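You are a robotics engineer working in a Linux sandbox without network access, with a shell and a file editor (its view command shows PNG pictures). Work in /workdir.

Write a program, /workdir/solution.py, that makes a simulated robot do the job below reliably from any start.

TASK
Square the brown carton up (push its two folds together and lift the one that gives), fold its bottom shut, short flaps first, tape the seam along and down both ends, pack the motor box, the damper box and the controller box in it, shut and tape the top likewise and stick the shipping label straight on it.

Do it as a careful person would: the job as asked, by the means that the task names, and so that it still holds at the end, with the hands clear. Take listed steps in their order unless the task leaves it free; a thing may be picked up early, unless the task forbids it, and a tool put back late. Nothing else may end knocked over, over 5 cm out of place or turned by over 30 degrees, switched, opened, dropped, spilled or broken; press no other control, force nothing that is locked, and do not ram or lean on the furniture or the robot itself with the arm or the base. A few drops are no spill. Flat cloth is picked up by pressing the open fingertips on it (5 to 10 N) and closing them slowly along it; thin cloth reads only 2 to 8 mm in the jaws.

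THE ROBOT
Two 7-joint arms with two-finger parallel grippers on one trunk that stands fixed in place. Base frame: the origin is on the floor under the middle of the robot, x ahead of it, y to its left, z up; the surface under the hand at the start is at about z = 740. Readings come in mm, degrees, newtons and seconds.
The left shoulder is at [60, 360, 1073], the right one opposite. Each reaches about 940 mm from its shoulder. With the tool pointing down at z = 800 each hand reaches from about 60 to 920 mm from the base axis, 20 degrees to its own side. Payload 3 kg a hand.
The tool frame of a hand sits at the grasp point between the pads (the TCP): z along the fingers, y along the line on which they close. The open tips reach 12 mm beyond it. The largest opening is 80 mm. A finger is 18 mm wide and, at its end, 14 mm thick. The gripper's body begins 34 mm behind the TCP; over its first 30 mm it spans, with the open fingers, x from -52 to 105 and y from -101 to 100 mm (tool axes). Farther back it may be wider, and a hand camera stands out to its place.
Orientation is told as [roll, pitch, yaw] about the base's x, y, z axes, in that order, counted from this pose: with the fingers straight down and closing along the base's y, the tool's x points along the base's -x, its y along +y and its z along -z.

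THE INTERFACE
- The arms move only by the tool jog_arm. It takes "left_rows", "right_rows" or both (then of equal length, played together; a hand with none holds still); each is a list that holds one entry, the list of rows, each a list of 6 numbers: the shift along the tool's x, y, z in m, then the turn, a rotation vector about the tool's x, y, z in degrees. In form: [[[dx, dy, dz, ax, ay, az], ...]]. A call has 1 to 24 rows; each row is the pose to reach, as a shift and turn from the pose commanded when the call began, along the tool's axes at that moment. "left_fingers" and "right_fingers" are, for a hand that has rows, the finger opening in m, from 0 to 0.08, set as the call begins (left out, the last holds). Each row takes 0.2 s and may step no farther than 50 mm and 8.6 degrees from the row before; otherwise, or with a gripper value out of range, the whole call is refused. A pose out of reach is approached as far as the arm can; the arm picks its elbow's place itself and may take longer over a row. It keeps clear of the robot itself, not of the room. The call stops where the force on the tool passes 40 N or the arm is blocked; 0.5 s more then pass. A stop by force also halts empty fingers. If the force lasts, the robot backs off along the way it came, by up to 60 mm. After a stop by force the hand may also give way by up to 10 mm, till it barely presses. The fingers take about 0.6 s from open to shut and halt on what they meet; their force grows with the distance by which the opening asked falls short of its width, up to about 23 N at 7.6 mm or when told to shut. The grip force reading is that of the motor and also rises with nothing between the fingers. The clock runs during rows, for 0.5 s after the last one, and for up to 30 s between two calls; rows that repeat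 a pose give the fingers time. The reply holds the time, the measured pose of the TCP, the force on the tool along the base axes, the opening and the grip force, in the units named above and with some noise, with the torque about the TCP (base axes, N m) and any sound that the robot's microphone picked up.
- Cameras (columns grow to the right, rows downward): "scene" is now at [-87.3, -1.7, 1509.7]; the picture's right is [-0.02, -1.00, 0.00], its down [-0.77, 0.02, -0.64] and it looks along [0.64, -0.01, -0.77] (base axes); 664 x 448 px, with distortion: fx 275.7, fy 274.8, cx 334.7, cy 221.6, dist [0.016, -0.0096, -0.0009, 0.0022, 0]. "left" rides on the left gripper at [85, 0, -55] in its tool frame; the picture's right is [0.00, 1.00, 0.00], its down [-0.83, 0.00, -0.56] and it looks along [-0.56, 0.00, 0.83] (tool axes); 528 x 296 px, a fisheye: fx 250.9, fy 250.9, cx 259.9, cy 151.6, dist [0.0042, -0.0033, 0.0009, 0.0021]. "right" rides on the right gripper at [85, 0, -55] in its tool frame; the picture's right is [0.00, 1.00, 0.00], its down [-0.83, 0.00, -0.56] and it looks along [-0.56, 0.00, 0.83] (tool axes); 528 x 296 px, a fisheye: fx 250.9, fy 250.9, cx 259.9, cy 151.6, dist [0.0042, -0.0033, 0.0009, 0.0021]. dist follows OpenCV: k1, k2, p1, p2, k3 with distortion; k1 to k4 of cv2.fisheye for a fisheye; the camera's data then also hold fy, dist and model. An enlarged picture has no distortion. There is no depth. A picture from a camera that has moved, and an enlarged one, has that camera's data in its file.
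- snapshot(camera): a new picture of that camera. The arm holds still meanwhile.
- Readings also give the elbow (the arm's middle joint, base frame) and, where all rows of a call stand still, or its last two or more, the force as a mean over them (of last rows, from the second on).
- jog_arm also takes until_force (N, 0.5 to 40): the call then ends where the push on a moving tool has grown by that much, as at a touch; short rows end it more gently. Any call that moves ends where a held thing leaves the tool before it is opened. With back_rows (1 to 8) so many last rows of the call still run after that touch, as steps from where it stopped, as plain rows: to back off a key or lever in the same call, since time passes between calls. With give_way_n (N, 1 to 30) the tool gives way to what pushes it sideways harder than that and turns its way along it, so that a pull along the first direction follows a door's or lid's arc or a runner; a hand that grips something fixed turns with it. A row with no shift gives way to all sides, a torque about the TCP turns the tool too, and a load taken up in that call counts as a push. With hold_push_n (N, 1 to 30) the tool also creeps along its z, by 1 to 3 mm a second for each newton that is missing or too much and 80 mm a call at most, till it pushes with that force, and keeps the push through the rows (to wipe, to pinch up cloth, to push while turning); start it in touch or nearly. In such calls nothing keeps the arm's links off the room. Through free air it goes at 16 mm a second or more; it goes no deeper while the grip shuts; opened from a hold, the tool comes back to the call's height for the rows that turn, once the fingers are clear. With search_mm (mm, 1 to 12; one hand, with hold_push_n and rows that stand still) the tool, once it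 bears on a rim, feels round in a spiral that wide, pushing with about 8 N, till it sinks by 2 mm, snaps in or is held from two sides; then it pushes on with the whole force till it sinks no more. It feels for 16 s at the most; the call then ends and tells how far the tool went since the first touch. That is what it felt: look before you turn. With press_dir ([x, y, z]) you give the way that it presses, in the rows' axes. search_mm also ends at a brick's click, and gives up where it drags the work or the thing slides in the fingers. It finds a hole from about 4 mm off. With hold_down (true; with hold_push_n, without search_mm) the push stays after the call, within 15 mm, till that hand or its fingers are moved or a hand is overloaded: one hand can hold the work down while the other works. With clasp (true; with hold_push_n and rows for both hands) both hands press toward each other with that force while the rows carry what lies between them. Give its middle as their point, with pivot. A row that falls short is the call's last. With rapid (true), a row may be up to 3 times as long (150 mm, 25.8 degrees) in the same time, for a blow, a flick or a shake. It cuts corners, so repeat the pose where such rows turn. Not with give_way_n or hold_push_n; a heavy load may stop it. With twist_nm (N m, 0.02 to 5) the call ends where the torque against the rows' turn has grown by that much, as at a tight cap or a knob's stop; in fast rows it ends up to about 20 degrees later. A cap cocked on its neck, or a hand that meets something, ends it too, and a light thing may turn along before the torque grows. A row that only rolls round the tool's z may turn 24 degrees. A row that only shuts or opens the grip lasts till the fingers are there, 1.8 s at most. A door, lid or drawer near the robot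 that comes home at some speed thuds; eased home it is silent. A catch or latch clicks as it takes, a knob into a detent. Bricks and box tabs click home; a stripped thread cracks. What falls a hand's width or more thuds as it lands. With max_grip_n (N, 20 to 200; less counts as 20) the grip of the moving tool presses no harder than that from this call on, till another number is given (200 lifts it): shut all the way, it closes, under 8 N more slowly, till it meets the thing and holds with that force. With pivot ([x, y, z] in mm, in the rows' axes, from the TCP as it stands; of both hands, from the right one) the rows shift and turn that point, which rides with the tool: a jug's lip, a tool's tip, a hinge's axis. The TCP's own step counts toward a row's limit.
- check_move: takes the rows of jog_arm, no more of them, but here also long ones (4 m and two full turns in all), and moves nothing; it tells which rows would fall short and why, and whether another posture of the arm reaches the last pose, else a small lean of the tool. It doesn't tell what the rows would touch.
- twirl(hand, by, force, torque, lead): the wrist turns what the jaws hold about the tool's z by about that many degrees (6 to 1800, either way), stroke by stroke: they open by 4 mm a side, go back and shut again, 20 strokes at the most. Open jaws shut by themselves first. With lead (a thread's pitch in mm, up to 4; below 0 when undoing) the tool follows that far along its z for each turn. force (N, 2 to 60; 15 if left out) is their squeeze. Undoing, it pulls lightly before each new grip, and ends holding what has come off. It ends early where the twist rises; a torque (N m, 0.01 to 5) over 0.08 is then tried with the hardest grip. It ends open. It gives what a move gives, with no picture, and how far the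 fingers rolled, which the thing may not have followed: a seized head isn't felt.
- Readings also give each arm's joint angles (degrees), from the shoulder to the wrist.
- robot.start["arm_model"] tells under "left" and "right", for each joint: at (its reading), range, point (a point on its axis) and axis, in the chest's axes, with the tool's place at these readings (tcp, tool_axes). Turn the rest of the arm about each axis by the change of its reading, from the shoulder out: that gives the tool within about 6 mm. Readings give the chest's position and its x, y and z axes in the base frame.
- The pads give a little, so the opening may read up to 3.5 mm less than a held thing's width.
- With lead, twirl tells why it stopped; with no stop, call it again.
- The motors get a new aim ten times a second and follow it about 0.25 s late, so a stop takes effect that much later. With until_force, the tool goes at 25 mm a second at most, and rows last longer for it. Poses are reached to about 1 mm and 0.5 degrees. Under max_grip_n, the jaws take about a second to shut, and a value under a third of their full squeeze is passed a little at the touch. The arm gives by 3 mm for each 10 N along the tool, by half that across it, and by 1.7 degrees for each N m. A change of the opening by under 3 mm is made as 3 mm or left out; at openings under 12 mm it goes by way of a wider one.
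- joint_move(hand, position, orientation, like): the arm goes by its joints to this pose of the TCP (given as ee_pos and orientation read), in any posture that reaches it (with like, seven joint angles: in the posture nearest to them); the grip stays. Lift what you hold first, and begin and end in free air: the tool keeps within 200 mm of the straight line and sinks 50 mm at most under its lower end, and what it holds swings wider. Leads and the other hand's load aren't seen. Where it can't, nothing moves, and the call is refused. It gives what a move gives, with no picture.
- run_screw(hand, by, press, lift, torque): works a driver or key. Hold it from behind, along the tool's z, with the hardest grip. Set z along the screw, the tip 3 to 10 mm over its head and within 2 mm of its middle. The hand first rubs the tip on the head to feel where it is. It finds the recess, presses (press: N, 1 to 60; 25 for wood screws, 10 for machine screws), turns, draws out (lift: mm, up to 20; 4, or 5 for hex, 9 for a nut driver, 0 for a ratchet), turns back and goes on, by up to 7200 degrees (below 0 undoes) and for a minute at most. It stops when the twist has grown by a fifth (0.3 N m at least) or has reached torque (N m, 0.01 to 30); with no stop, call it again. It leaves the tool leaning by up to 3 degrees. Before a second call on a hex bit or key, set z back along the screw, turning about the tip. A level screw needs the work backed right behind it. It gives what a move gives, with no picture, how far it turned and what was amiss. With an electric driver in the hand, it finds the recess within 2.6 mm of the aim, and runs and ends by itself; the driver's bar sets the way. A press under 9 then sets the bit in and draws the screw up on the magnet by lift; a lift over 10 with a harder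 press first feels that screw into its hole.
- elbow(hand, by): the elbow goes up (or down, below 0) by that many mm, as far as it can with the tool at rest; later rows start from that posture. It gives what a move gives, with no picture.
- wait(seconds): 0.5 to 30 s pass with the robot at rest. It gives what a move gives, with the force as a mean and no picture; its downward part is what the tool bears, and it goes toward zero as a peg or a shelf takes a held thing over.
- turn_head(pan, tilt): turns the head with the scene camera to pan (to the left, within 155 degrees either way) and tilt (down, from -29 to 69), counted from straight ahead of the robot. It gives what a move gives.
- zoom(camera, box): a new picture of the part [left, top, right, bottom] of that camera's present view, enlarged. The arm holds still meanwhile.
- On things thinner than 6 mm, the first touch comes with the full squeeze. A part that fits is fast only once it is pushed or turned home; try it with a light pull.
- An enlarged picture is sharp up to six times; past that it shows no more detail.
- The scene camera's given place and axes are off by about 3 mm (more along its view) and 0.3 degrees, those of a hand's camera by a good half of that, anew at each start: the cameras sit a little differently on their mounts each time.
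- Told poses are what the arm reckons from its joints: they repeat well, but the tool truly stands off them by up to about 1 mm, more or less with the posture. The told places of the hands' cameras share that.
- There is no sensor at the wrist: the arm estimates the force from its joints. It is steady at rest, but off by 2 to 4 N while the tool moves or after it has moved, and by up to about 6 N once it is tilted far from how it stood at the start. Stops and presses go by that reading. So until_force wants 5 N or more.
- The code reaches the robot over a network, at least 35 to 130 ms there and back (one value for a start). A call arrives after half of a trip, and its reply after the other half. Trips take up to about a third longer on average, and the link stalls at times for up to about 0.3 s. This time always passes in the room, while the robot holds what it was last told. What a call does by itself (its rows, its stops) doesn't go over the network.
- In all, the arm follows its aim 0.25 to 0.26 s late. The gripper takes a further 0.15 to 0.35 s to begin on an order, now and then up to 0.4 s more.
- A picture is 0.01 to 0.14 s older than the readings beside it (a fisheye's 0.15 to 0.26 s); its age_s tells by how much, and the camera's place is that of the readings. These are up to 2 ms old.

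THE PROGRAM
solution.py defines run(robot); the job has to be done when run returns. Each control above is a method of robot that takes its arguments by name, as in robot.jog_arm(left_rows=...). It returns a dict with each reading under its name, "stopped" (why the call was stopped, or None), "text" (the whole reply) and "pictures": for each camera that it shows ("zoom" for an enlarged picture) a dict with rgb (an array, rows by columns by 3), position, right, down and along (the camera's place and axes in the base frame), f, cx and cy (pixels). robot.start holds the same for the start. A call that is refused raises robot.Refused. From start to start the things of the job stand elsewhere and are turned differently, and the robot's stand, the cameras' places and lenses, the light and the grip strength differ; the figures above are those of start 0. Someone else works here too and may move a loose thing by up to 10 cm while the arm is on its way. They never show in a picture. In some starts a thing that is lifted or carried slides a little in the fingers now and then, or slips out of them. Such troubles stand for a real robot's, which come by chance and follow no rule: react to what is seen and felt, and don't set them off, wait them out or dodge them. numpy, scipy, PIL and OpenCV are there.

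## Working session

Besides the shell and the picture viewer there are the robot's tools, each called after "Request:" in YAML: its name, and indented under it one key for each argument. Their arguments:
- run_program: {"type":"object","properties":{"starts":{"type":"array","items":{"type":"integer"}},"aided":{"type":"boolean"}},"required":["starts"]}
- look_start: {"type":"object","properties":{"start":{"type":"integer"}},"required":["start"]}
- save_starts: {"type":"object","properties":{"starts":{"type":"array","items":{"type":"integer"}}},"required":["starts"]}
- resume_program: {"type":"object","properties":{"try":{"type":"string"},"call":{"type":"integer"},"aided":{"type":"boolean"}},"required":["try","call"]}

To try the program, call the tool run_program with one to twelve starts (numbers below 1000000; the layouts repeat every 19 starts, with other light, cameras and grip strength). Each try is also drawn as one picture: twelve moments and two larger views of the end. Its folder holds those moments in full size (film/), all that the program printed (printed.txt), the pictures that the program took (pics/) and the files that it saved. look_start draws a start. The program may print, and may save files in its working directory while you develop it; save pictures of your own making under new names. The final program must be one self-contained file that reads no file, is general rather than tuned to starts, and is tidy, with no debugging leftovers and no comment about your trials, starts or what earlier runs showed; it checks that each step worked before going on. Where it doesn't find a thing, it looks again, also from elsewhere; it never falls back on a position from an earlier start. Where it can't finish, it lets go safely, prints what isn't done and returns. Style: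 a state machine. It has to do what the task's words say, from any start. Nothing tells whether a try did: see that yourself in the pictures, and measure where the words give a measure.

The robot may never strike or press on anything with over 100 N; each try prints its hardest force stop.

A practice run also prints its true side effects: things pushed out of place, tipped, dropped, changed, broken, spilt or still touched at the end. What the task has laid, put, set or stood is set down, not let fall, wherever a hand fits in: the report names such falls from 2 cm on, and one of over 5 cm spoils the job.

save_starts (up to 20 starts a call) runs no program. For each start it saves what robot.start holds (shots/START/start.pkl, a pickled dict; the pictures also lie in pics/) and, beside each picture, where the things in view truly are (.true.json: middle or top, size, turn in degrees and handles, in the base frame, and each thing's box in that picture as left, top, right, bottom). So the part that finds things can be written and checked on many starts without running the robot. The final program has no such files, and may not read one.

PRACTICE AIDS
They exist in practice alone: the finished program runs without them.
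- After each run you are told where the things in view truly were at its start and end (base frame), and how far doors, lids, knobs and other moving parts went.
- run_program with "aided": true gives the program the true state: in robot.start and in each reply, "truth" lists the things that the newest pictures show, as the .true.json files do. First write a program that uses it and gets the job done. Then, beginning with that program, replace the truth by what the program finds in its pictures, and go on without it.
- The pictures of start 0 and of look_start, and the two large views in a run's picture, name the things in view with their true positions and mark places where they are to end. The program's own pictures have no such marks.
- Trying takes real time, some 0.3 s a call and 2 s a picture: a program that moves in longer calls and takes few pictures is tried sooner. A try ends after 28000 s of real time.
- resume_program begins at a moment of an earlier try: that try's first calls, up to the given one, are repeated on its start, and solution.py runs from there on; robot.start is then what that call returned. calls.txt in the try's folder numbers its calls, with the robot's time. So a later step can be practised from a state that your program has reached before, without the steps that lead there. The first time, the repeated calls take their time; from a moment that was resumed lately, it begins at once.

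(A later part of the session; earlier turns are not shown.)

Request:
run_program:
  starts: [198,200,201,204,209,211,212,214,215,235]

```text
start 198: the program ran to its end; ended at 1020 s after 460 calls; force stops 0; side effects: none; picture: runs/130_start198/film.png
truly, at the start (base frame, mm): brown carton middle [710.0, -212.0, 742.0], turned -106.0 degrees; motor box middle [546.0, -1.0, 765.0], turned 170.0 degrees; brown carton inside top [667.0, -199.0, 818.0], turned -106.0 degrees; damper box middle [595.0, 153.0, 757.0], turned 38.0 degrees; controller box middle [707.0, 139.0, 755.0], turned -164.0 degrees; shipping label middle [835.0, 80.0, 815.0], turned -121.0 degrees; brown carton back bottom flap middle [584.0, -331.0, 751.0], turned to 0.0 degrees (shut 90.0, open 0.0); landing cloth middle [645.0, 289.0, 760.0], its own corners [[671.0, 389.0, 741.0], [706.0, 309.0, 756.0], [676.0, 238.0, 782.0], [528.0, 325.0, 741.0]], 23% lying open; brown carton right bottom flap middle [578.0, -366.0, 744.0], turned to -0.0 degrees (shut 90.0, open 0.0); brown carton front bottom flap middle [625.0, -187.0, 742.0], turned to 0.0 degrees (shut 90.0, open 0.0); brown carton left bottom flap middle [638.0, -154.0, 748.0], turned to 0.0 degrees (shut 90.0, open 0.0); brown carton back wall middle [669.0, -356.0, 751.0], turned to 178.0 degrees (shut 90.0, open 0.0); label feeder middle [857.0, 67.0, 777.0], turned -121.0 degrees; brown carton left wall middle [720.0, -178.0, 748.0], turned to 2.0 degrees (shut 90.0, open 0.0); brown carton back top flap middle [754.0, -380.0, 751.0], turned to 0.0 degrees (shut 90.0, open 0.0); brown carton front top flap middle [796.0, -236.0, 742.0], turned to 0.0 degrees (shut 90.0, open 0.0)
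truly, at the end (base frame, mm): brown carton middle [647.0, -357.0, 792.0], turned -170.0 degrees; motor box middle [623.0, -236.0, 768.0], turned 9.0 degrees; brown carton inside top [634.0, -281.0, 748.0], turned -170.0 degrees; damper box middle [635.0, -304.0, 761.0], turned -171.0 degrees; controller box middle [626.0, -257.0, 808.0], turned -81.0 degrees; shipping label middle [621.0, -245.0, 845.0], turned 100.0 degrees; brown carton right top flap middle [558.0, -292.0, 837.0], turned to 92.9 degrees (shut 90.0, open 0.0); brown carton front top flap middle [641.0, -319.0, 843.0], turned to 90.2 degrees (shut 90.0, open 0.0); brown carton right wall middle [521.0, -300.0, 792.0], turned to 87.5 degrees (shut 90.0, open 0.0); lens filter tin middle [595.0, 625.0, 761.0], turned -90.0 degrees; spare motor middle [595.0, 530.0, 763.0], turned -90.0 degrees; brown carton back top flap middle [622.0, -244.0, 843.0], turned to 90.4 degrees (shut 90.0, open 0.0); spare battery middle [595.0, 720.0, 762.0], turned -90.0 degrees
truly, parts that move: brown carton back bottom flap turns from 90 (shut) to 0 (open) degrees: 0 at the start, -2.1 to 90.3 on the way, 90 at the end; brown carton right bottom flap turns from 90 (shut) to 0 (open) degrees: -0 at the start, -0 to 153.7 on the way, 89.7 at the end; brown carton front bottom flap turns from 90 (shut) to 0 (open) degrees: 0 at the start, 0 to 90.3 on the way, 90 at the end; brown carton left bottom flap turns from 90 (shut) to 0 (open) degrees: 0 at the start, 0 to 159.7 on the way, 90.4 at the end; brown carton back wall turns from 90 (shut) to 0 (open) degrees: 178 at the start, 45 to 178 on the way, 92.5 at the end; brown carton left wall turns from 90 (shut) to 0 (open) degrees: 2 at the start, 2 to 135 on the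 way, 87.5 at the end; brown carton back top flap turns from 90 (shut) to 0 (open) degrees: 0 at the start, -79.7 to 90.4 on the way, 90.4 at the end; brown carton front top flap turns from 90 (shut) to 0 (open) degrees: 0 at the start, -79.7 to 90.4 on the way, 90.2 at the end
clear_table: the motor box is not in the hand
pack: stopped in row 9 (right hand): the held thing left the tool; the commanded pose is now the measured one
All done.

start 200: the program ran to its end; ended at 953 s after 415 calls; force stops 0; side effects: none; picture: runs/130_start200/film.png
truly, at the start (base frame, mm): brown carton middle [611.0, -234.0, 742.0], turned -74.0 degrees; motor box middle [476.0, -3.0, 765.0], turned -20.0 degrees; brown carton inside top [569.0, -246.0, 818.0], turned -74.0 degrees; damper box middle [389.0, 149.0, 757.0], turned -12.0 degrees; controller box middle [486.0, 114.0, 755.0], turned 130.0 degrees; shipping label middle [615.0, 36.0, 815.0], turned -87.0 degrees; label feeder middle [641.0, 38.0, 777.0], turned -87.0 degrees; brown carton left bottom flap middle [520.0, -224.0, 748.0], turned to 0.0 degrees (shut 90.0, open 0.0); brown carton front bottom flap middle [526.0, -259.0, 742.0], turned to 0.0 degrees (shut 90.0, open 0.0); landing cloth middle [495.0, 289.0, 760.0], its own corners [[521.0, 389.0, 741.0], [556.0, 309.0, 756.0], [526.0, 238.0, 782.0], [378.0, 325.0, 741.0]], 23% lying open; brown carton left wall middle [602.0, -201.0, 748.0], turned to 2.0 degrees (shut 90.0, open 0.0); brown carton back bottom flap middle [567.0, -403.0, 751.0], turned to 0.0 degrees (shut 90.0, open 0.0); brown carton back wall middle [652.0, -379.0, 751.0], turned to 178.0 degrees (shut 90.0, open 0.0); brown carton left top flap middle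 [684.0, -177.0, 748.0], turned to 0.0 degrees (shut 90.0, open 0.0); brown carton front top flap middle [697.0, -210.0, 742.0], turned to 0.0 degrees (shut 90.0, open 0.0); brown carton back top flap middle [738.0, -354.0, 751.0], turned to 0.0 degrees (shut 90.0, open 0.0)
truly, at the end (base frame, mm): brown carton middle [597.0, -350.0, 792.0], turned -155.0 degrees; motor box middle [546.0, -244.0, 768.0], turned 115.0 degrees; brown carton inside top [565.0, -281.0, 748.0], turned -155.0 degrees; damper box middle [575.0, -305.0, 761.0], turned 25.0 degrees; controller box middle [553.0, -261.0, 808.0], turned 115.0 degrees; shipping label middle [548.0, -251.0, 845.0], turned 115.0 degrees; brown carton right top flap middle [494.0, -313.0, 838.0], turned to 91.9 degrees (shut 90.0, open 0.0); lens filter tin middle [445.0, 625.0, 761.0], turned -90.0 degrees; brown carton front top flap middle [581.0, -316.0, 843.0], turned to 90.2 degrees (shut 90.0, open 0.0); brown carton right wall middle [461.0, -330.0, 792.0], turned to 87.5 degrees (shut 90.0, open 0.0); spare motor middle [445.0, 530.0, 763.0], turned -90.0 degrees; spare battery middle [445.0, 720.0, 762.0], turned -90.0 degrees; brown carton back top flap middle [542.0, -249.0, 843.0], turned to 90.3 degrees (shut 90.0, open 0.0); wind meter middle [550.0, 578.0, 760.0], turned -90.0 degrees; spare battery middle [550.0, 673.0, 762.0], turned -90.0 degrees; red tape gun middle [567.0, -634.0, 769.0], turned -5.0 degrees
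truly, parts that move: brown carton left bottom flap turns from 90 (shut) to 0 (open) degrees: 0 at the start, 0 to 162.7 on the way, 92.3 at the end; brown carton front bottom flap turns from 90 (shut) to 0 (open) degrees: 0 at the start, 0 to 90.2 on the way, 90 at the end; brown carton left wall turns from 90 (shut) to 0 (open) degrees: 2 at the start, 2 to 135 on the way, 87.5 at the end; brown carton back bottom flap turns from 90 (shut) to 0 (open) degrees: 0 at the start, -2 to 90.3 on the way, 90 at the end; brown carton back wall turns from 90 (shut) to 0 (open) degrees: 178 at the start, 45 to 178 on the way, 92.5 at the end; brown carton left top flap turns from 90 (shut) to 0 (open) degrees: 0 at the start, 0 to 160.8 on the way, 94.4 at the end; brown carton front top flap turns from 90 (shut) to 0 (open) degrees: 0 at the start, -80.9 to 90.4 on the way, 90.2 at the end; brown carton back top flap turns from 90 (shut) to 0 (open) degrees: 0 at the start, -80.1 to 90.4 on the way, 90.3 at the end
All done.

start 201: the program ran to its end; ended at 1024 s after 464 calls; force stops 0; side effects: none; picture: runs/130_start201/film.png
truly, at the start (base frame, mm): brown carton middle [595.0, -272.0, 742.0], turned -94.0 degrees; motor box middle [498.0, 40.0, 765.0], turned 14.0 degrees; brown carton inside top [550.0, -269.0, 818.0], turned -94.0 degrees; damper box middle [607.0, 142.0, 757.0], turned -35.0 degrees; controller box middle [580.0, -63.0, 755.0], turned 157.0 degrees; shipping label middle [733.0, 71.0, 815.0], turned -83.0 degrees; label feeder middle [759.0, 75.0, 777.0], turned -83.0 degrees; landing cloth middle [595.0, 289.0, 760.0], its own corners [[621.0, 389.0, 741.0], [656.0, 310.0, 756.0], [626.0, 238.0, 782.0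], [478.0, 326.0, 741.0]], 23% lying open; brown carton back bottom flap middle [495.0, -415.0, 751.0], turned to 0.0 degrees (shut 90.0, open 0.0); brown carton front bottom flap middle [506.0, -266.0, 742.0], turned to 0.0 degrees (shut 90.0, open 0.0); brown carton left bottom flap middle [513.0, -231.0, 748.0], turned to 0.0 degrees (shut 90.0, open 0.0); brown carton back wall middle [584.0, -422.0, 751.0], turned to 178.0 degrees (shut 90.0, open 0.0); brown carton left wall middle [597.0, -237.0, 748.0], turned to 2.0 degrees (shut 90.0, open 0.0); brown carton back top flap middle [672.0, -429.0, 751.0], turned to 0.0 degrees (shut 90.0, open 0.0); brown carton front top flap middle [683.0, -279.0, 742.0], turned to 0.0 degrees (shut 90.0, open 0.0); brown carton left top flap middle [682.0, -244.0, 748.0], turned to 0.0 degrees (shut 90.0, open 0.0)
truly, at the end (base frame, mm): brown carton middle [615.0, -331.0, 792.0], turned -156.0 degrees; motor box middle [563.0, -225.0, 768.0], turned -155.0 degrees; brown carton inside top [583.0, -261.0, 748.0], turned -156.0 degrees; damper box middle [589.0, -283.0, 761.0], turned -155.0 degrees; controller box middle [571.0, -240.0, 808.0], turned 115.0 degrees; shipping label middle [561.0, -235.0, 845.0], turned 114.0 degrees; brown carton right top flap middle [512.0, -292.0, 839.0], turned to 90.2 degrees (shut 90.0, open 0.0); brown carton right wall middle [478.0, -309.0, 792.0], turned to 87.5 degrees (shut 90.0, open 0.0); brown carton front top flap middle [599.0, -296.0, 843.0], turned to 90.2 degrees (shut 90.0, open 0.0); lens filter tin middle [545.0, 625.0, 761.0], turned -90.0 degrees; spare motor middle [545.0, 530.0, 763.0], turned -90.0 degrees; spare battery middle [545.0, 720.0, 762.0], turned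 -90.0 degrees; brown carton back top flap middle [561.0, -229.0, 843.0], turned to 90.3 degrees (shut 90.0, open 0.0); wind meter middle [650.0, 578.0, 760.0], turned -90.0 degrees; brown carton left top flap middle [648.0, -233.0, 836.0], turned to 94.8 degrees (shut 90.0, open 0.0); spare battery middle [650.0, 673.0, 762.0], turned -90.0 degrees
truly, parts that move: brown carton back bottom flap turns from 90 (shut) to 0 (open) degrees: 0 at the start, -2.1 to 90.4 on the way, 90 at the end; brown carton front bottom flap turns from 90 (shut) to 0 (open) degrees: 0 at the start, 0 to 90.3 on the way, 90 at the end; brown carton left bottom flap turns from 90 (shut) to 0 (open) degrees: 0 at the start, 0 to 154.5 on the way, 89.7 at the end; brown carton back wall turns from 90 (shut) to 0 (open) degrees: 178 at the start, 45 to 178 on the way, 92.5 at the end; brown carton left wall turns from 90 (shut) to 0 (open) degrees: 2 at the start, 2 to 135 on the way, 87.5 at the end; brown carton back top flap turns from 90 (shut) to 0 (open) degrees: 0 at the start, -80 to 90.3 on the way, 90.3 at the end; brown carton front top flap turns from 90 (shut) to 0 (open) degrees: 0 at the start, -81 to 90.3 on the way, 90.2 at the end; brown carton left top flap turns from 90 (shut) to 0 (open) degrees: 0 at the start, 0 to 161.6 on the way, 94.8 at the end
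clear_table: the controller box has moved
pack: stopped in row 4 (right hand): the force on the tool changed by as much as was asked; the commanded pose now lies on the row's line, as far along as the tool got
All done.

start 204: the program ran to its end; ended at 1027 s after 454 calls; force stops 0; side effects: none; picture: runs/130_start204/film.png
truly, at the start (base frame, mm): brown carton middle [591.0, -304.0, 742.0], turned -75.0 degrees; motor box middle [571.0, -37.0, 765.0], turned -41.0 degrees; brown carton inside top [548.0, -315.0, 818.0], turned -75.0 degrees; damper box middle [616.0, 75.0, 757.0], turned -177.0 degrees; controller box middle [723.0, -76.0, 755.0], turned 121.0 degrees; shipping label middle [796.0, 60.0, 815.0], turned -65.0 degrees; brown carton back bottom flap middle [543.0, -471.0, 751.0], turned to 0.0 degrees (shut 90.0, open 0.0); brown carton back wall middle [629.0, -449.0, 751.0], turned to 178.0 degrees (shut 90.0, open 0.0); brown carton front bottom flap middle [505.0, -326.0, 742.0], turned to 0.0 degrees (shut 90.0, open 0.0); brown carton left bottom flap middle [500.0, -291.0, 748.0], turned to 0.0 degrees (shut 90.0, open 0.0); brown carton back top flap middle [715.0, -426.0, 751.0], turned to 0.0 degrees (shut 90.0, open 0.0); brown carton left wall middle [582.0, -270.0, 748.0], turned to 2.0 degrees (shut 90.0, open 0.0); landing cloth middle [645.0, 239.0, 760.0], its own corners [[671.0, 339.0, 741.0], [706.0, 260.0, 756.0], [676.0, 188.0, 782.0], [528.0, 276.0, 741.0]], 23% lying open; red tape gun middle [725.0, -599.0, 769.0], turned 9.0 degrees; brown carton front top flap middle [677.0, -281.0, 742.0], turned to 0.0 degrees (shut 90.0, open 0.0); brown carton left top flap middle [664.0, -248.0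, 748.0], turned to 0.0 degrees (shut 90.0, open 0.0)
truly, at the end (base frame, mm): brown carton middle [649.0, -356.0, 792.0], turned -170.0 degrees; motor box middle [625.0, -235.0, 768.0], turned 10.0 degrees; brown carton inside top [636.0, -280.0, 748.0], turned -170.0 degrees; damper box middle [636.0, -300.0, 761.0], turned 10.0 degrees; controller box middle [628.0, -253.0, 808.0], turned 100.0 degrees; shipping label middle [623.0, -246.0, 845.0], turned 100.0 degrees; brown carton right top flap middle [560.0, -292.0, 838.0], turned to 91.7 degrees (shut 90.0, open 0.0); brown carton front top flap middle [643.0, -318.0, 843.0], turned to 90.2 degrees (shut 90.0, open 0.0); brown carton right wall middle [523.0, -300.0, 792.0], turned to 87.5 degrees (shut 90.0, open 0.0); lens filter tin middle [595.0, 575.0, 761.0], turned -90.0 degrees; spare battery middle [595.0, 670.0, 762.0], turned -90.0 degrees; brown carton back top flap middle [623.0, -243.0, 843.0], turned to 90.3 degrees (shut 90.0, open 0.0); spare motor middle [595.0, 480.0, 763.0], turned -90.0 degrees
truly, parts that move: brown carton back bottom flap turns from 90 (shut) to 0 (open) degrees: 0 at the start, -2.2 to 90.4 on the way, 90 at the end; brown carton back wall turns from 90 (shut) to 0 (open) degrees: 178 at the start, 45 to 178 on the way, 92.5 at the end; brown carton front bottom flap turns from 90 (shut) to 0 (open) degrees: 0 at the start, 0 to 90.4 on the way, 90 at the end; brown carton left bottom flap turns from 90 (shut) to 0 (open) degrees: 0 at the start, 0 to 157.6 on the way, 89.7 at the end; brown carton back top flap turns from 90 (shut) to 0 (open) degrees: 0 at the start, -78.7 to 90.4 on the way, 90.3 at the end; brown carton left wall turns from 90 (shut)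 to 0 (open) degrees: 2 at the start, 2 to 135 on the way, 87.5 at the end; brown carton front top flap turns from 90 (shut) to 0 (open) degrees: 0 at the start, -80.7 to 90.4 on the way, 90.2 at the end; brown carton left top flap turns from 90 (shut) to 0 (open) degrees: 0 at the start, 0 to 159.2 on the way, 93.3 at the end
All done.

start 209: the program ran to its end; ended at 1022 s after 447 calls; force stops 0; side effects: none; picture: runs/130_start209/film.png
truly, at the start (base frame, mm): brown carton middle [576.0, -64.0, 742.0], turned -103.0 degrees; motor box middle [430.0, 62.0, 765.0], turned 165.0 degrees; brown carton inside top [532.0, -54.0, 818.0], turned -103.0 degrees; damper box middle [417.0, 157.0, 757.0], turned -59.0 degrees; controller box middle [529.0, 243.0, 755.0], turned 60.0 degrees; shipping label middle [680.0, 153.0, 815.0], turned -53.0 degrees; brown carton back wall middle [543.0, -210.0, 751.0], turned to 178.0 degrees (shut 90.0, open 0.0); brown carton back top flap middle [630.0, -230.0, 751.0], turned to 0.0 degrees (shut 90.0, open 0.0); brown carton back bottom flap middle [456.0, -190.0, 751.0], turned to 0.0 degrees (shut 90.0, open 0.0); landing cloth middle [495.0, 389.0, 760.0], its own corners [[521.0, 489.0, 741.0], [556.0, 410.0, 756.0], [526.0, 338.0, 782.0], [378.0, 426.0, 741.0]], 23% lying open; brown carton left wall middle [584.0, -30.0, 748.0], turned to 2.0 degrees (shut 90.0, open 0.0); brown carton front top flap middle [663.0, -83.0, 742.0], turned to 0.0 degrees (shut 90.0, open 0.0); brown carton front bottom flap middle [489.0, -44.0, 742.0], turned to 0.0 degrees (shut 90.0, open 0.0); label feeder middle [701.0, 168.0, 777.0], turned -53.0 degrees; brown carton left top flap middle [666.0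, -48.0, 748.0], turned to 0.0 degrees (shut 90.0, open 0.0); brown carton left bottom flap middle [501.0, -11.0, 748.0], turned to 0.0 degrees (shut 90.0, open 0.0)
truly, at the end (base frame, mm): brown carton middle [587.0, -162.0, 792.0], turned -145.0 degrees; motor box middle [513.0, -65.0, 768.0], turned 125.0 degrees; brown carton inside top [543.0, -99.0, 748.0], turned -145.0 degrees; damper box middle [553.0, -122.0, 761.0], turned -147.0 degrees; controller box middle [524.0, -81.0, 808.0], turned 125.0 degrees; shipping label middle [516.0, -73.0, 845.0], turned 125.0 degrees; spare motor middle [445.0, 630.0, 763.0], turned -90.0 degrees; lens filter tin middle [445.0, 725.0, 761.0], turned -90.0 degrees; red tape gun middle [556.0, -455.0, 769.0], turned 16.0 degrees; wind meter middle [550.0, 678.0, 760.0], turned -90.0 degrees; spare battery middle [445.0, 820.0, 762.0], turned -90.0 degrees; spare battery middle [550.0, 773.0, 762.0], turned -90.0 degrees; landing cloth middle [495.0, 389.0, 760.0], its own corners [[521.0, 489.0, 741.0], [556.0, 410.0, 756.0], [526.0, 338.0, 782.0], [378.0, 426.0, 741.0]], 23% lying open
truly, parts that move: brown carton back wall turns from 90 (shut) to 0 (open) degrees: 178 at the start, 45 to 178 on the way, 92.5 at the end; brown carton back top flap turns from 90 (shut) to 0 (open) degrees: 0 at the start, -79.9 to 90.4 on the way, 90.4 at the end; brown carton back bottom flap turns from 90 (shut) to 0 (open) degrees: 0 at the start, -2.3 to 90.4 on the way, 90 at the end; brown carton left wall turns from 90 (shut) to 0 (open) degrees: 2 at the start, 2 to 135 on the way, 87.5 at the end; brown carton front top flap turns from 90 (shut) to 0 (open) degrees: 0 at the start, -81 to 90.4 on the way, 90.2 at the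 end; brown carton front bottom flap turns from 90 (shut) to 0 (open) degrees: 0 at the start, 0 to 90.4 on the way, 90 at the end; brown carton left top flap turns from 90 (shut) to 0 (open) degrees: 0 at the start, 0 to 158.9 on the way, 92.9 at the end; brown carton left bottom flap turns from 90 (shut) to 0 (open) degrees: 0 at the start, 0 to 158.5 on the way, 89.7 at the end
All done.

start 211: the program ran to its end; ended at 1024 s after 446 calls; force stops 0; side effects: none; picture: runs/130_start211/film.png
truly, at the start (base frame, mm): brown carton middle [423.0, -188.0, 742.0], turned -91.0 degrees; motor box middle [383.0, -15.0, 765.0], turned -86.0 degrees; brown carton inside top [379.0, -188.0, 818.0], turned -91.0 degrees; damper box middle [543.0, -23.0, 757.0], turned 125.0 degrees; controller box middle [412.0, 149.0, 755.0], turned 49.0 degrees; shipping label middle [595.0, 102.0, 815.0], turned -96.0 degrees; label feeder middle [621.0, 100.0, 777.0], turned -96.0 degrees; brown carton back wall middle [421.0, -338.0, 751.0], turned to 178.0 degrees (shut 90.0, open 0.0); landing cloth middle [445.0, 289.0, 760.0], its own corners [[471.0, 389.0, 741.0], [506.0, 310.0, 756.0], [476.0, 238.0, 782.0], [328.0, 326.0, 741.0]], 23% lying open; brown carton back top flap middle [509.0, -340.0, 751.0], turned to 0.0 degrees (shut 90.0, open 0.0); brown carton back bottom flap middle [332.0, -337.0, 751.0], turned to 0.0 degrees (shut 90.0, open 0.0); brown carton left wall middle [424.0, -153.0, 748.0], turned to 2.0 degrees (shut 90.0, open 0.0); brown carton front top flap middle [512.0, -190.0, 742.0], turned to 0.0 degrees (shut 90.0, open 0.0); brown carton left top flap middle [509.0, -155.0, 748.0], turned to 0.0 degrees (shut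 90.0, open 0.0); brown carton front bottom flap middle [335.0, -187.0, 742.0], turned to 0.0 degrees (shut 90.0, open 0.0); outgoing parcel middle [845.0, 95.0, 775.0], turned -86.0 degrees
truly, at the end (base frame, mm): brown carton middle [592.0, -287.0, 792.0], turned -150.0 degrees; motor box middle [529.0, -183.0, 768.0], turned 120.0 degrees; brown carton inside top [554.0, -220.0, 748.0], turned -150.0 degrees; damper box middle [564.0, -241.0, 761.0], turned 29.0 degrees; controller box middle [538.0, -198.0, 808.0], turned 119.0 degrees; shipping label middle [531.0, -193.0, 845.0], turned 120.0 degrees; lens filter tin middle [395.0, 625.0, 761.0], turned -90.0 degrees; spare motor middle [395.0, 530.0, 763.0], turned -90.0 degrees; red tape gun middle [520.0, -565.0, 769.0], turned 5.0 degrees; wind meter middle [500.0, 578.0, 760.0], turned -90.0 degrees; spare battery middle [395.0, 720.0, 762.0], turned -90.0 degrees; brown carton right top flap middle [487.0, -257.0, 837.0], turned to 92.7 degrees (shut 90.0, open 0.0); spare battery middle [500.0, 673.0, 762.0], turned -90.0 degrees; brown carton right wall middle [454.0, -278.0, 792.0], turned to 87.5 degrees (shut 90.0, open 0.0); brown carton front top flap middle [573.0, -254.0, 843.0], turned to 90.2 degrees (shut 90.0, open 0.0); brown carton back top flap middle [529.0, -190.0, 843.0], turned to 90.3 degrees (shut 90.0, open 0.0)
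truly, parts that move: brown carton back wall turns from 90 (shut) to 0 (open) degrees: 178 at the start, 45 to 178 on the way, 92.5 at the end; brown carton back top flap turns from 90 (shut) to 0 (open) degrees: 0 at the start, -79.7 to 90.4 on the way, 90.3 at the end; brown carton back bottom flap turns from 90 (shut) to 0 (open) degrees: 0 at the start, -2.1 to 90.3 on the way, 90 at the end; brown carton left wall turns from 90 (shut) to 0 (open) degrees: 2 at the start, 2 to 135 on the way, 87.5 at the end; brown carton front top flap turns from 90 (shut) to 0 (open) degrees: 0 at the start, -79.6 to 90.4 on the way, 90.2 at the end; brown carton left top flap turns from 90 (shut) to 0 (open) degrees: 0 at the start, 0 to 158 on the way, 92.6 at the end; brown carton front bottom flap turns from 90 (shut) to 0 (open) degrees: 0 at the start, 0 to 90.4 on the way, 90 at the end; brown carton left bottom flap turns from 90 (shut) to 0 (open) degrees: 0 at the start, 0 to 160.4 on the way, 90.8 at the end
pack: stopped in row 4 (right hand): the force on the tool changed by as much as was asked; the commanded pose now lies on the row's line, as far along as the tool got
All done.

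start 212: the program ran to its end; ended at 970 s after 428 calls; force stops 0; side effects: none; picture: runs/130_start212/film.png
truly, at the start (base frame, mm): brown carton middle [587.0, -268.0, 742.0], turned -88.0 degrees; motor box middle [621.0, 96.0, 765.0], turned 26.0 degrees; brown carton inside top [543.0, -269.0, 818.0], turned -88.0 degrees; damper box middle [525.0, 32.0, 757.0], turned 79.0 degrees; controller box middle [577.0, -67.0, 755.0], turned 75.0 degrees; shipping label middle [754.0, 33.0, 815.0], turned -80.0 degrees; lens filter tin middle [545.0, 575.0, 761.0], turned -90.0 degrees; spare motor middle [545.0, 480.0, 763.0], turned -90.0 degrees; spare battery middle [545.0, 670.0, 762.0], turned -90.0 degrees; brown carton left bottom flap middle [502.0, -235.0, 748.0], turned to 0.0 degrees (shut 90.0, open 0.0); brown carton front bottom flap middle [499.0, -270.0, 742.0], turned to 0.0 degrees (shut 90.0, open 0.0); brown carton left wall middle [586.0, -233.0, 748.0], turned to 2.0 degrees (shut 90.0, open 0.0); brown carton back bottom flap middle [503.0, -420.0, 751.0], turned to 0.0 degrees (shut 90.0, open 0.0); wind meter middle [650.0, 528.0, 760.0], turned -90.0 degrees; spare battery middle [650.0, 623.0, 762.0], turned -90.0 degrees; brown carton back wall middle [592.0, -418.0, 751.0], turned to 178.0 degrees (shut 90.0, open 0.0)
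truly, at the end (base frame, mm): brown carton middle [617.0, -329.0, 792.0], turned -155.0 degrees; motor box middle [561.0, -221.0, 768.0], turned -154.0 degrees; damper box middle [591.0, -283.0, 761.0], turned -156.0 degrees; controller box middle [569.0, -236.0, 808.0], turned -65.0 degrees; shipping label middle [562.0, -229.0, 845.0], turned 115.0 degrees; brown carton right top flap middle [514.0, -290.0, 837.0], turned to 93.9 degrees (shut 90.0, open 0.0); brown carton right wall middle [480.0, -307.0, 792.0], turned to 87.5 degrees (shut 90.0, open 0.0); brown carton front top flap middle [600.0, -294.0, 843.0], turned to 90.2 degrees (shut 90.0, open 0.0); lens filter tin middle [545.0, 575.0, 761.0], turned -90.0 degrees; spare battery middle [545.0, 670.0, 762.0], turned -90.0 degrees; spare motor middle [545.0, 480.0, 763.0], turned -90.0 degrees; brown carton back top flap middle [562.0, -227.0, 843.0], turned to 90.4 degrees (shut 90.0, open 0.0); spare battery middle [650.0, 623.0, 762.0], turned -90.0 degrees; brown carton left top flap middle [649.0, -231.0, 838.0], turned to 92.2 degrees (shut 90.0, open 0.0); wind meter middle [650.0, 528.0, 760.0], turned -90.0 degrees
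truly, parts that move: brown carton left bottom flap turns from 90 (shut) to 0 (open) degrees: 0 at the start, 0 to 165.1 on the way, 93.7 at the end; brown carton front bottom flap turns from 90 (shut) to 0 (open) degrees: 0 at the start, 0 to 90.4 on the way, 90 at the end; brown carton left wall turns from 90 (shut) to 0 (open) degrees: 2 at the start, 2 to 135 on the way, 87.5 at the end; brown carton back bottom flap turns from 90 (shut) to 0 (open) degrees: 0 at the start, -2.1 to 90.3 on the way, 90 at the end; brown carton back wall turns from 90 (shut) to 0 (open) degrees: 178 at the start, 45 to 178 on the way, 92.5 at the end; brown carton left top flap turns from 90 (shut) to 0 (open) degrees: 0 at the start, 0 to 157.3 on the way, 92.2 at the end; brown carton front top flap turns from 90 (shut) to 0 (open) degrees: 0 at the start, -80.3 to 90.4 on the way, 90.2 at the end; brown carton back top flap turns from 90 (shut) to 0 (open) degrees: 0 at the start, -80.6 to 90.4 on the way, 90.4 at the end
All done.

start 214: the program ran to its end; ended at 1182 s after 537 calls; force stops 0; side effects: none; picture: runs/130_start214/film.png
truly, at the start (base frame, mm): brown carton middle [605.0, -264.0, 742.0], turned -85.0 degrees; motor box middle [489.0, -48.0, 765.0], turned 121.0 degrees; brown carton inside top [561.0, -268.0, 818.0], turned -85.0 degrees; damper box middle [478.0, 47.0, 757.0], turned 40.0 degrees; controller box middle [583.0, 98.0, 755.0], turned 84.0 degrees; shipping label middle [697.0, -33.0, 815.0], turned -106.0 degrees; brown carton back bottom flap middle [529.0, -421.0, 751.0], turned to 0.0 degrees (shut 90.0, open 0.0); brown carton front bottom flap middle [517.0, -272.0, 742.0], turned to 0.0 degrees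 (shut 90.0, open 0.0); brown carton left bottom flap middle [518.0, -236.0, 748.0], turned to 0.0 degrees (shut 90.0, open 0.0); brown carton back wall middle [618.0, -414.0, 751.0], turned to 178.0 degrees (shut 90.0, open 0.0); brown carton left wall middle [603.0, -229.0, 748.0], turned to 2.0 degrees (shut 90.0, open 0.0); brown carton back top flap middle [706.0, -406.0, 751.0], turned to 0.0 degrees (shut 90.0, open 0.0); brown carton front top flap middle [694.0, -257.0, 742.0], turned to 0.0 degrees (shut 90.0, open 0.0); brown carton left top flap middle [687.0, -222.0, 748.0], turned to 0.0 degrees (shut 90.0, open 0.0); landing cloth middle [545.0, 239.0, 760.0], its own corners [[571.0, 339.0, 741.0], [606.0, 260.0, 756.0], [576.0, 188.0, 782.0], [428.0, 276.0, 741.0]], 23% lying open; red tape gun middle [603.0, -654.0, 769.0], turned 11.0 degrees
truly, at the end (base frame, mm): brown carton middle [571.0, -289.0, 792.0], turned -151.0 degrees; motor box middle [512.0, -184.0, 768.0], turned 120.0 degrees; brown carton inside top [534.0, -222.0, 748.0], turned -151.0 degrees; damper box middle [547.0, -245.0, 761.0], turned -150.0 degrees; controller box middle [522.0, -202.0, 808.0], turned -60.0 degrees; shipping label middle [517.0, -197.0, 845.0], turned 120.0 degrees; brown carton right top flap middle [466.0, -258.0, 838.0], turned to 91.2 degrees (shut 90.0, open 0.0); lens filter tin middle [495.0, 575.0, 761.0], turned -90.0 degrees; spare battery middle [495.0, 670.0, 762.0], turned -90.0 degrees; brown carton front top flap middle [553.0, -256.0, 843.0], turned to 90.2 degrees (shut 90.0, open 0.0); spare motor middle [495.0, 480.0, 763.0], turned -90.0 degrees; brown carton right wall middle [434.0, -278.0, 792.0], turned to 87.5 degrees (shut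 90.0, open 0.0); spare battery middle [600.0, 623.0, 762.0], turned -90.0 degrees; wind meter middle [600.0, 528.0, 760.0], turned -90.0 degrees; brown carton back top flap middle [510.0, -191.0, 843.0], turned to 90.3 degrees (shut 90.0, open 0.0); red tape gun middle [612.0, -660.0, 769.0], turned 10.0 degrees
truly, parts that move: brown carton back bottom flap turns from 90 (shut) to 0 (open) degrees: 0 at the start, -1.9 to 90.4 on the way, 90 at the end; brown carton front bottom flap turns from 90 (shut) to 0 (open) degrees: 0 at the start, 0 to 90.4 on the way, 90 at the end; brown carton left bottom flap turns from 90 (shut) to 0 (open) degrees: 0 at the start, 0 to 159.2 on the way, 90.1 at the end; brown carton back wall turns from 90 (shut) to 0 (open) degrees: 178 at the start, 45 to 178 on the way, 92.5 at the end; brown carton left wall turns from 90 (shut) to 0 (open) degrees: 2 at the start, 2 to 135 on the way, 87.5 at the end; brown carton back top flap turns from 90 (shut) to 0 (open) degrees: 0 at the start, -79.7 to 90.4 on the way, 90.3 at the end; brown carton front top flap turns from 90 (shut) to 0 (open) degrees: 0 at the start, -80.5 to 90.4 on the way, 90.2 at the end; brown carton left top flap turns from 90 (shut) to 0 (open) degrees: 0 at the start, 0 to 158.6 on the way, 92.9 at the end
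pack: stopped in row 4 (right hand): the held thing left the tool; the commanded pose is now the measured one
tape: stopped in row 13 (right hand): the held thing left the tool; the commanded pose is now the measured one
All done.

start 215: the program ran to its end; ended at 1044 s after 467 calls; force stops 1, the hardest at 40 N; side effects: none; picture: runs/130_start215/film.png
truly, at the start (base frame, mm): brown carton middle [763.0, -235.0, 742.0], turned -91.0 degrees; motor box middle [605.0, -23.0, 765.0], turned 107.0 degrees; brown carton inside top [718.0, -235.0, 818.0], turned -91.0 degrees; damper box middle [589.0, 74.0, 757.0], turned -15.0 degrees; controller box middle [708.0, -13.0, 755.0], turned 90.0 degrees; shipping label middle [832.0, -17.0, 815.0], turned -96.0 degrees; brown carton back bottom flap middle [673.0, -384.0, 751.0], turned to 0.0 degrees (shut 90.0, open 0.0); landing cloth middle [645.0, 239.0, 760.0], its own corners [[671.0, 339.0, 741.0], [706.0, 260.0, 756.0], [676.0, 188.0, 782.0], [528.0, 276.0, 741.0]], 23% lying open; brown carton front bottom flap middle [674.0, -235.0, 742.0], turned to 0.0 degrees (shut 90.0, open 0.0); brown carton back wall middle [762.0, -385.0, 751.0], turned to 178.0 degrees (shut 90.0, open 0.0); brown carton left bottom flap middle [678.0, -199.0, 748.0], turned to 0.0 degrees (shut 90.0, open 0.0); brown carton left wall middle [763.0, -200.0, 748.0], turned to 2.0 degrees (shut 90.0, open 0.0); brown carton back top flap middle [850.0, -386.0, 751.0], turned to 0.0 degrees (shut 90.0, open 0.0); red tape gun middle [719.0, -633.0, 769.0], turned -6.0 degrees; spare motor middle [595.0, 480.0, 763.0], turned -90.0 degrees; brown carton front top flap middle [852.0, -236.0, 742.0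], turned to 0.0 degrees (shut 90.0, open 0.0)
truly, at the end (base frame, mm): brown carton middle [646.0, -338.0, 792.0], turned -170.0 degrees; motor box middle [624.0, -221.0, 768.0], turned -81.0 degrees; brown carton inside top [633.0, -262.0, 748.0], turned -170.0 degrees; damper box middle [633.0, -287.0, 761.0], turned -171.0 degrees; controller box middle [626.0, -238.0, 808.0], turned -81.0 degrees; shipping label middle [624.0, -229.0, 845.0], turned 100.0 degrees; brown carton right top flap middle [557.0, -273.0, 837.0], turned to 92.8 degrees (shut 90.0, open 0.0); brown carton front top flap middle [640.0, -300.0, 843.0], turned to 90.2 degrees (shut 90.0, open 0.0); brown carton right wall middle [520.0, -281.0, 792.0], turned to 87.5 degrees (shut 90.0, open 0.0); lens filter tin middle [595.0, 575.0, 761.0], turned -90.0 degrees; spare battery middle [595.0, 670.0, 762.0], turned -90.0 degrees; spare motor middle [595.0, 480.0, 763.0], turned -90.0 degrees; brown carton back top flap middle [621.0, -225.0, 843.0], turned to 90.4 degrees (shut 90.0, open 0.0)
truly, parts that move: brown carton back bottom flap turns from 90 (shut) to 0 (open) degrees: 0 at the start, -2.1 to 90.4 on the way, 90 at the end; brown carton front bottom flap turns from 90 (shut) to 0 (open) degrees: 0 at the start, 0 to 90.4 on the way, 90 at the end; brown carton back wall turns from 90 (shut) to 0 (open) degrees: 178 at the start, 45 to 178 on the way, 92.5 at the end; brown carton left bottom flap turns from 90 (shut) to 0 (open) degrees: 0 at the start, 0 to 156 on the way, 89.7 at the end; brown carton left wall turns from 90 (shut) to 0 (open) degrees: 2 at the start, 2 to 135 on the way, 87.5 at the end; brown carton back top flap turns from 90 (shut) to 0 (open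) degrees: 0 at the start, -79 to 90.4 on the way, 90.4 at the end; brown carton front top flap turns from 90 (shut) to 0 (open) degrees: 0 at the start, -81.4 to 90.4 on the way, 90.2 at the end; brown carton right bottom flap turns from 90 (shut) to 0 (open) degrees: -0 at the start, -0 to 161.2 on the way, 91.4 at the end
pack: stopped in row 4 (right hand): the held thing left the tool; the commanded pose is now the measured one
All done.

start 235: the program ran to its end; ended at 1158 s after 495 calls; force stops 1, the hardest at 40 N; side effects: none; picture: runs/130_start235/film.png
truly, at the start (base frame, mm): brown carton middle [513.0, -38.0, 742.0], turned -84.0 degrees; motor box middle [549.0, 139.0, 765.0], turned 103.0 degrees; brown carton inside top [468.0, -43.0, 818.0], turned -84.0 degrees; damper box middle [426.0, 315.0, 757.0], turned -177.0 degrees; controller box middle [436.0, 162.0, 755.0], turned -165.0 degrees; shipping label middle [638.0, 178.0, 815.0], turned -85.0 degrees; landing cloth middle [495.0, 439.0, 760.0], its own corners [[521.0, 539.0, 741.0], [556.0, 459.0, 756.0], [526.0, 388.0, 782.0], [378.0, 475.0, 741.0]], 23% lying open; brown carton back top flap middle [618.0, -177.0, 751.0], turned to 0.0 degrees (shut 90.0, open 0.0); carton leaflet middle [865.0, -70.0, 873.0], turned -90.0 degrees; brown carton front top flap middle [601.0, -28.0, 742.0], turned to 0.0 degrees (shut 90.0, open 0.0); brown carton back wall middle [529.0, -187.0, 751.0], turned to 178.0 degrees (shut 90.0, open 0.0); brown carton left top flap middle [593.0, 6.0, 748.0], turned to 0.0 degrees (shut 90.0, open 0.0); label feeder middle [663.0, 181.0, 777.0], turned -85.0 degrees; brown carton left wall middle [509.0, -3.0, 748.0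], turned to 2.0 degrees (shut 90.0, open 0.0); brown carton back bottom flap middle [441.0, -197.0, 751.0], turned to 0.0 degrees (shut 90.0, open 0.0); red tape gun middle [598.0, -372.0, 769.0], turned 4.0 degrees
truly, at the end (base frame, mm): brown carton middle [587.0, -123.0, 792.0], turned -146.0 degrees; motor box middle [517.0, -29.0, 768.0], turned -146.0 degrees; brown carton inside top [543.0, -60.0, 748.0], turned -146.0 degrees; damper box middle [557.0, -86.0, 761.0], turned 34.0 degrees; controller box middle [529.0, -45.0, 808.0], turned -55.0 degrees; shipping label middle [518.0, -36.0, 845.0], turned 124.0 degrees; spare motor middle [445.0, 680.0, 763.0], turned -90.0 degrees; lens filter tin middle [445.0, 775.0, 761.0], turned -90.0 degrees; landing cloth middle [495.0, 439.0, 760.0], its own corners [[521.0, 539.0, 741.0], [556.0, 459.0, 756.0], [526.0, 388.0, 782.0], [378.0, 475.0, 741.0]], 23% lying open; wind meter middle [550.0, 728.0, 760.0], turned -90.0 degrees; red tape gun middle [591.0, -372.0, 769.0], turned 3.0 degrees
truly, parts that move: brown carton back top flap turns from 90 (shut) to 0 (open) degrees: 0 at the start, -80 to 90.4 on the way, 90.3 at the end; brown carton front top flap turns from 90 (shut) to 0 (open) degrees: 0 at the start, -80.5 to 90.4 on the way, 90.2 at the end; brown carton back wall turns from 90 (shut) to 0 (open) degrees: 178 at the start, 45 to 178 on the way, 92.5 at the end; brown carton left top flap turns from 90 (shut) to 0 (open) degrees: 0 at the start, 0 to 158.1 on the way, 92.5 at the end; brown carton left wall turns from 90 (shut) to 0 (open) degrees: 2 at the start, 2 to 135 on the way, 87.5 at the end; brown carton back bottom flap turns from 90 (shut) to 0 (open) degrees: 0 at the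 start, -2.3 to 90.4 on the way, 90 at the end; brown carton front bottom flap turns from 90 (shut) to 0 (open) degrees: 0 at the start, 0 to 90.4 on the way, 90 at the end; brown carton left bottom flap turns from 90 (shut) to 0 (open) degrees: 0 at the start, 0 to 159.1 on the way, 89.9 at the end
tape: stopped in row 6 (right hand): the held thing left the tool; the commanded pose is now the measured one
All done.
```

```bash
cd /workdir; python dev/proof.py 130 198 200 201 204 209; cp tmp/proof.png tmp/proofA.png; python dev/proof.py 130 211 212 214 215 235; cmp solution.py dev/final_128.py && echo same
```

```text
same
```

View /workdir/tmp/proofA.png

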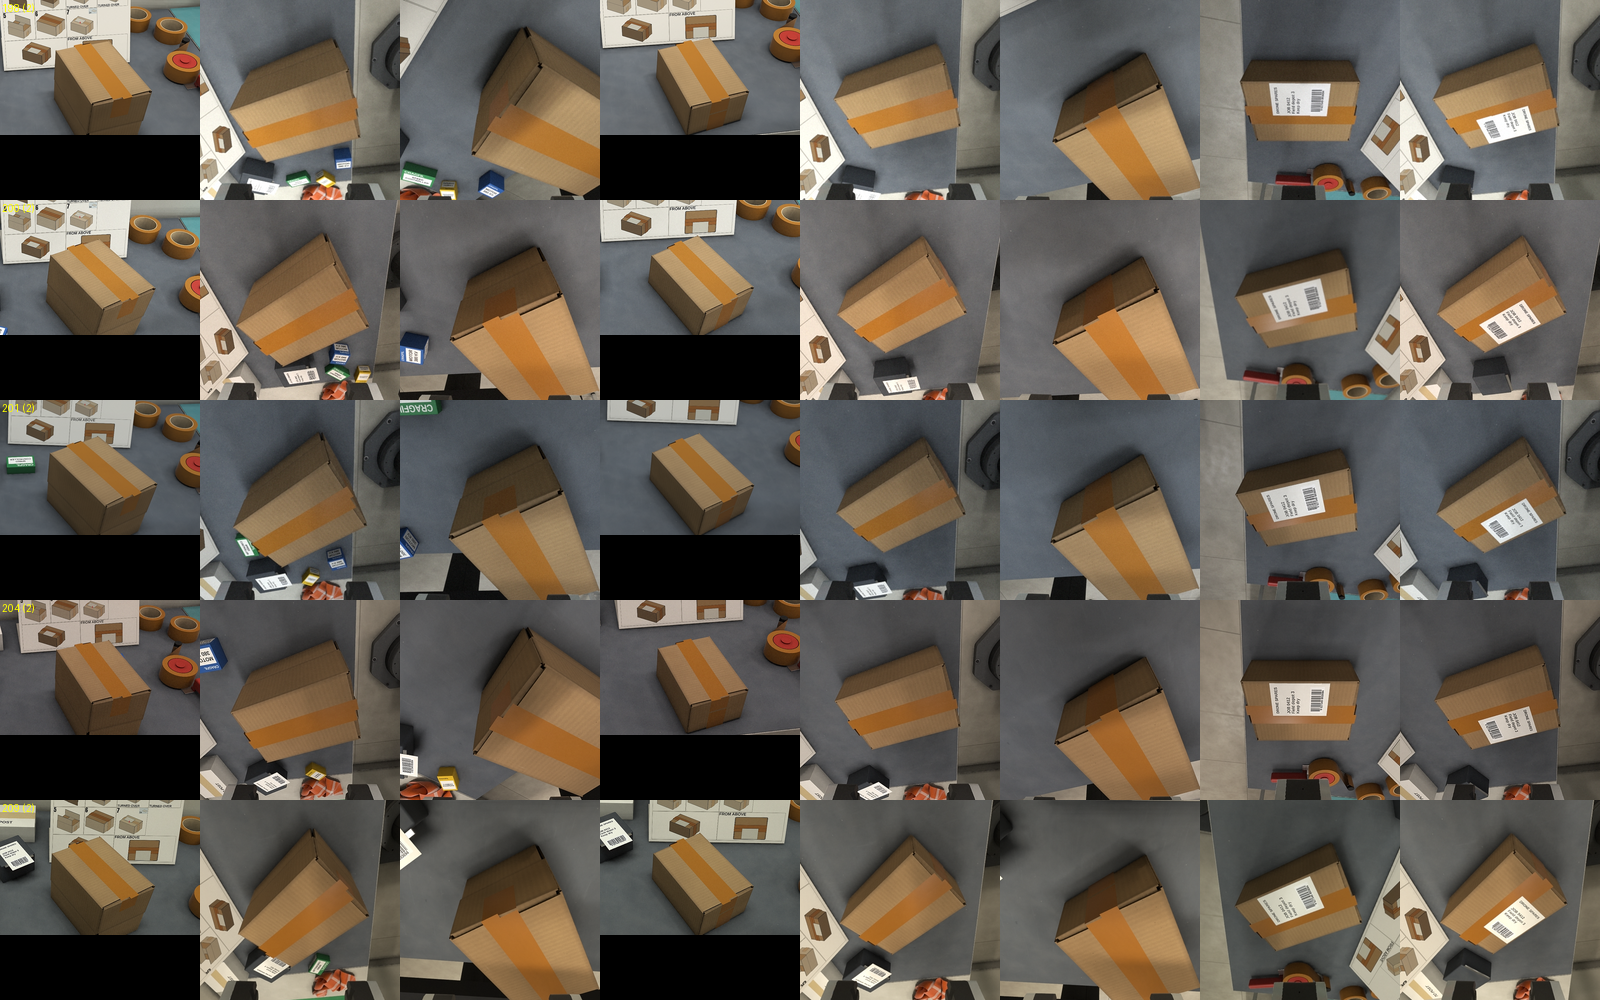

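View /workdir/tmp/proof.png

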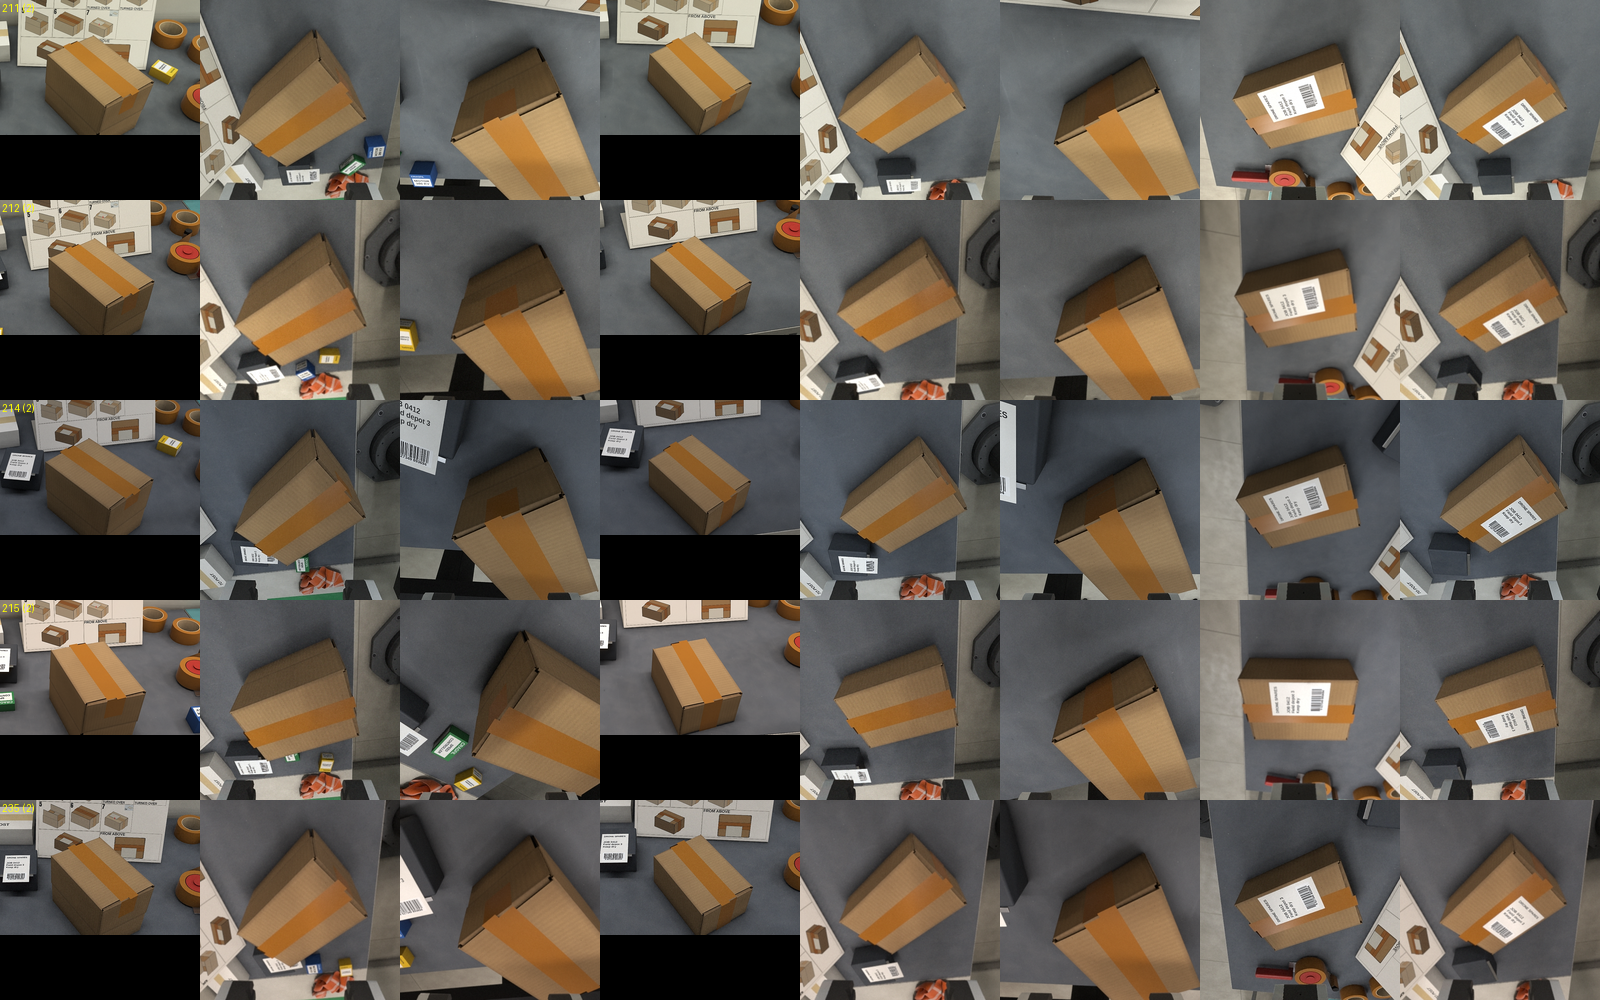

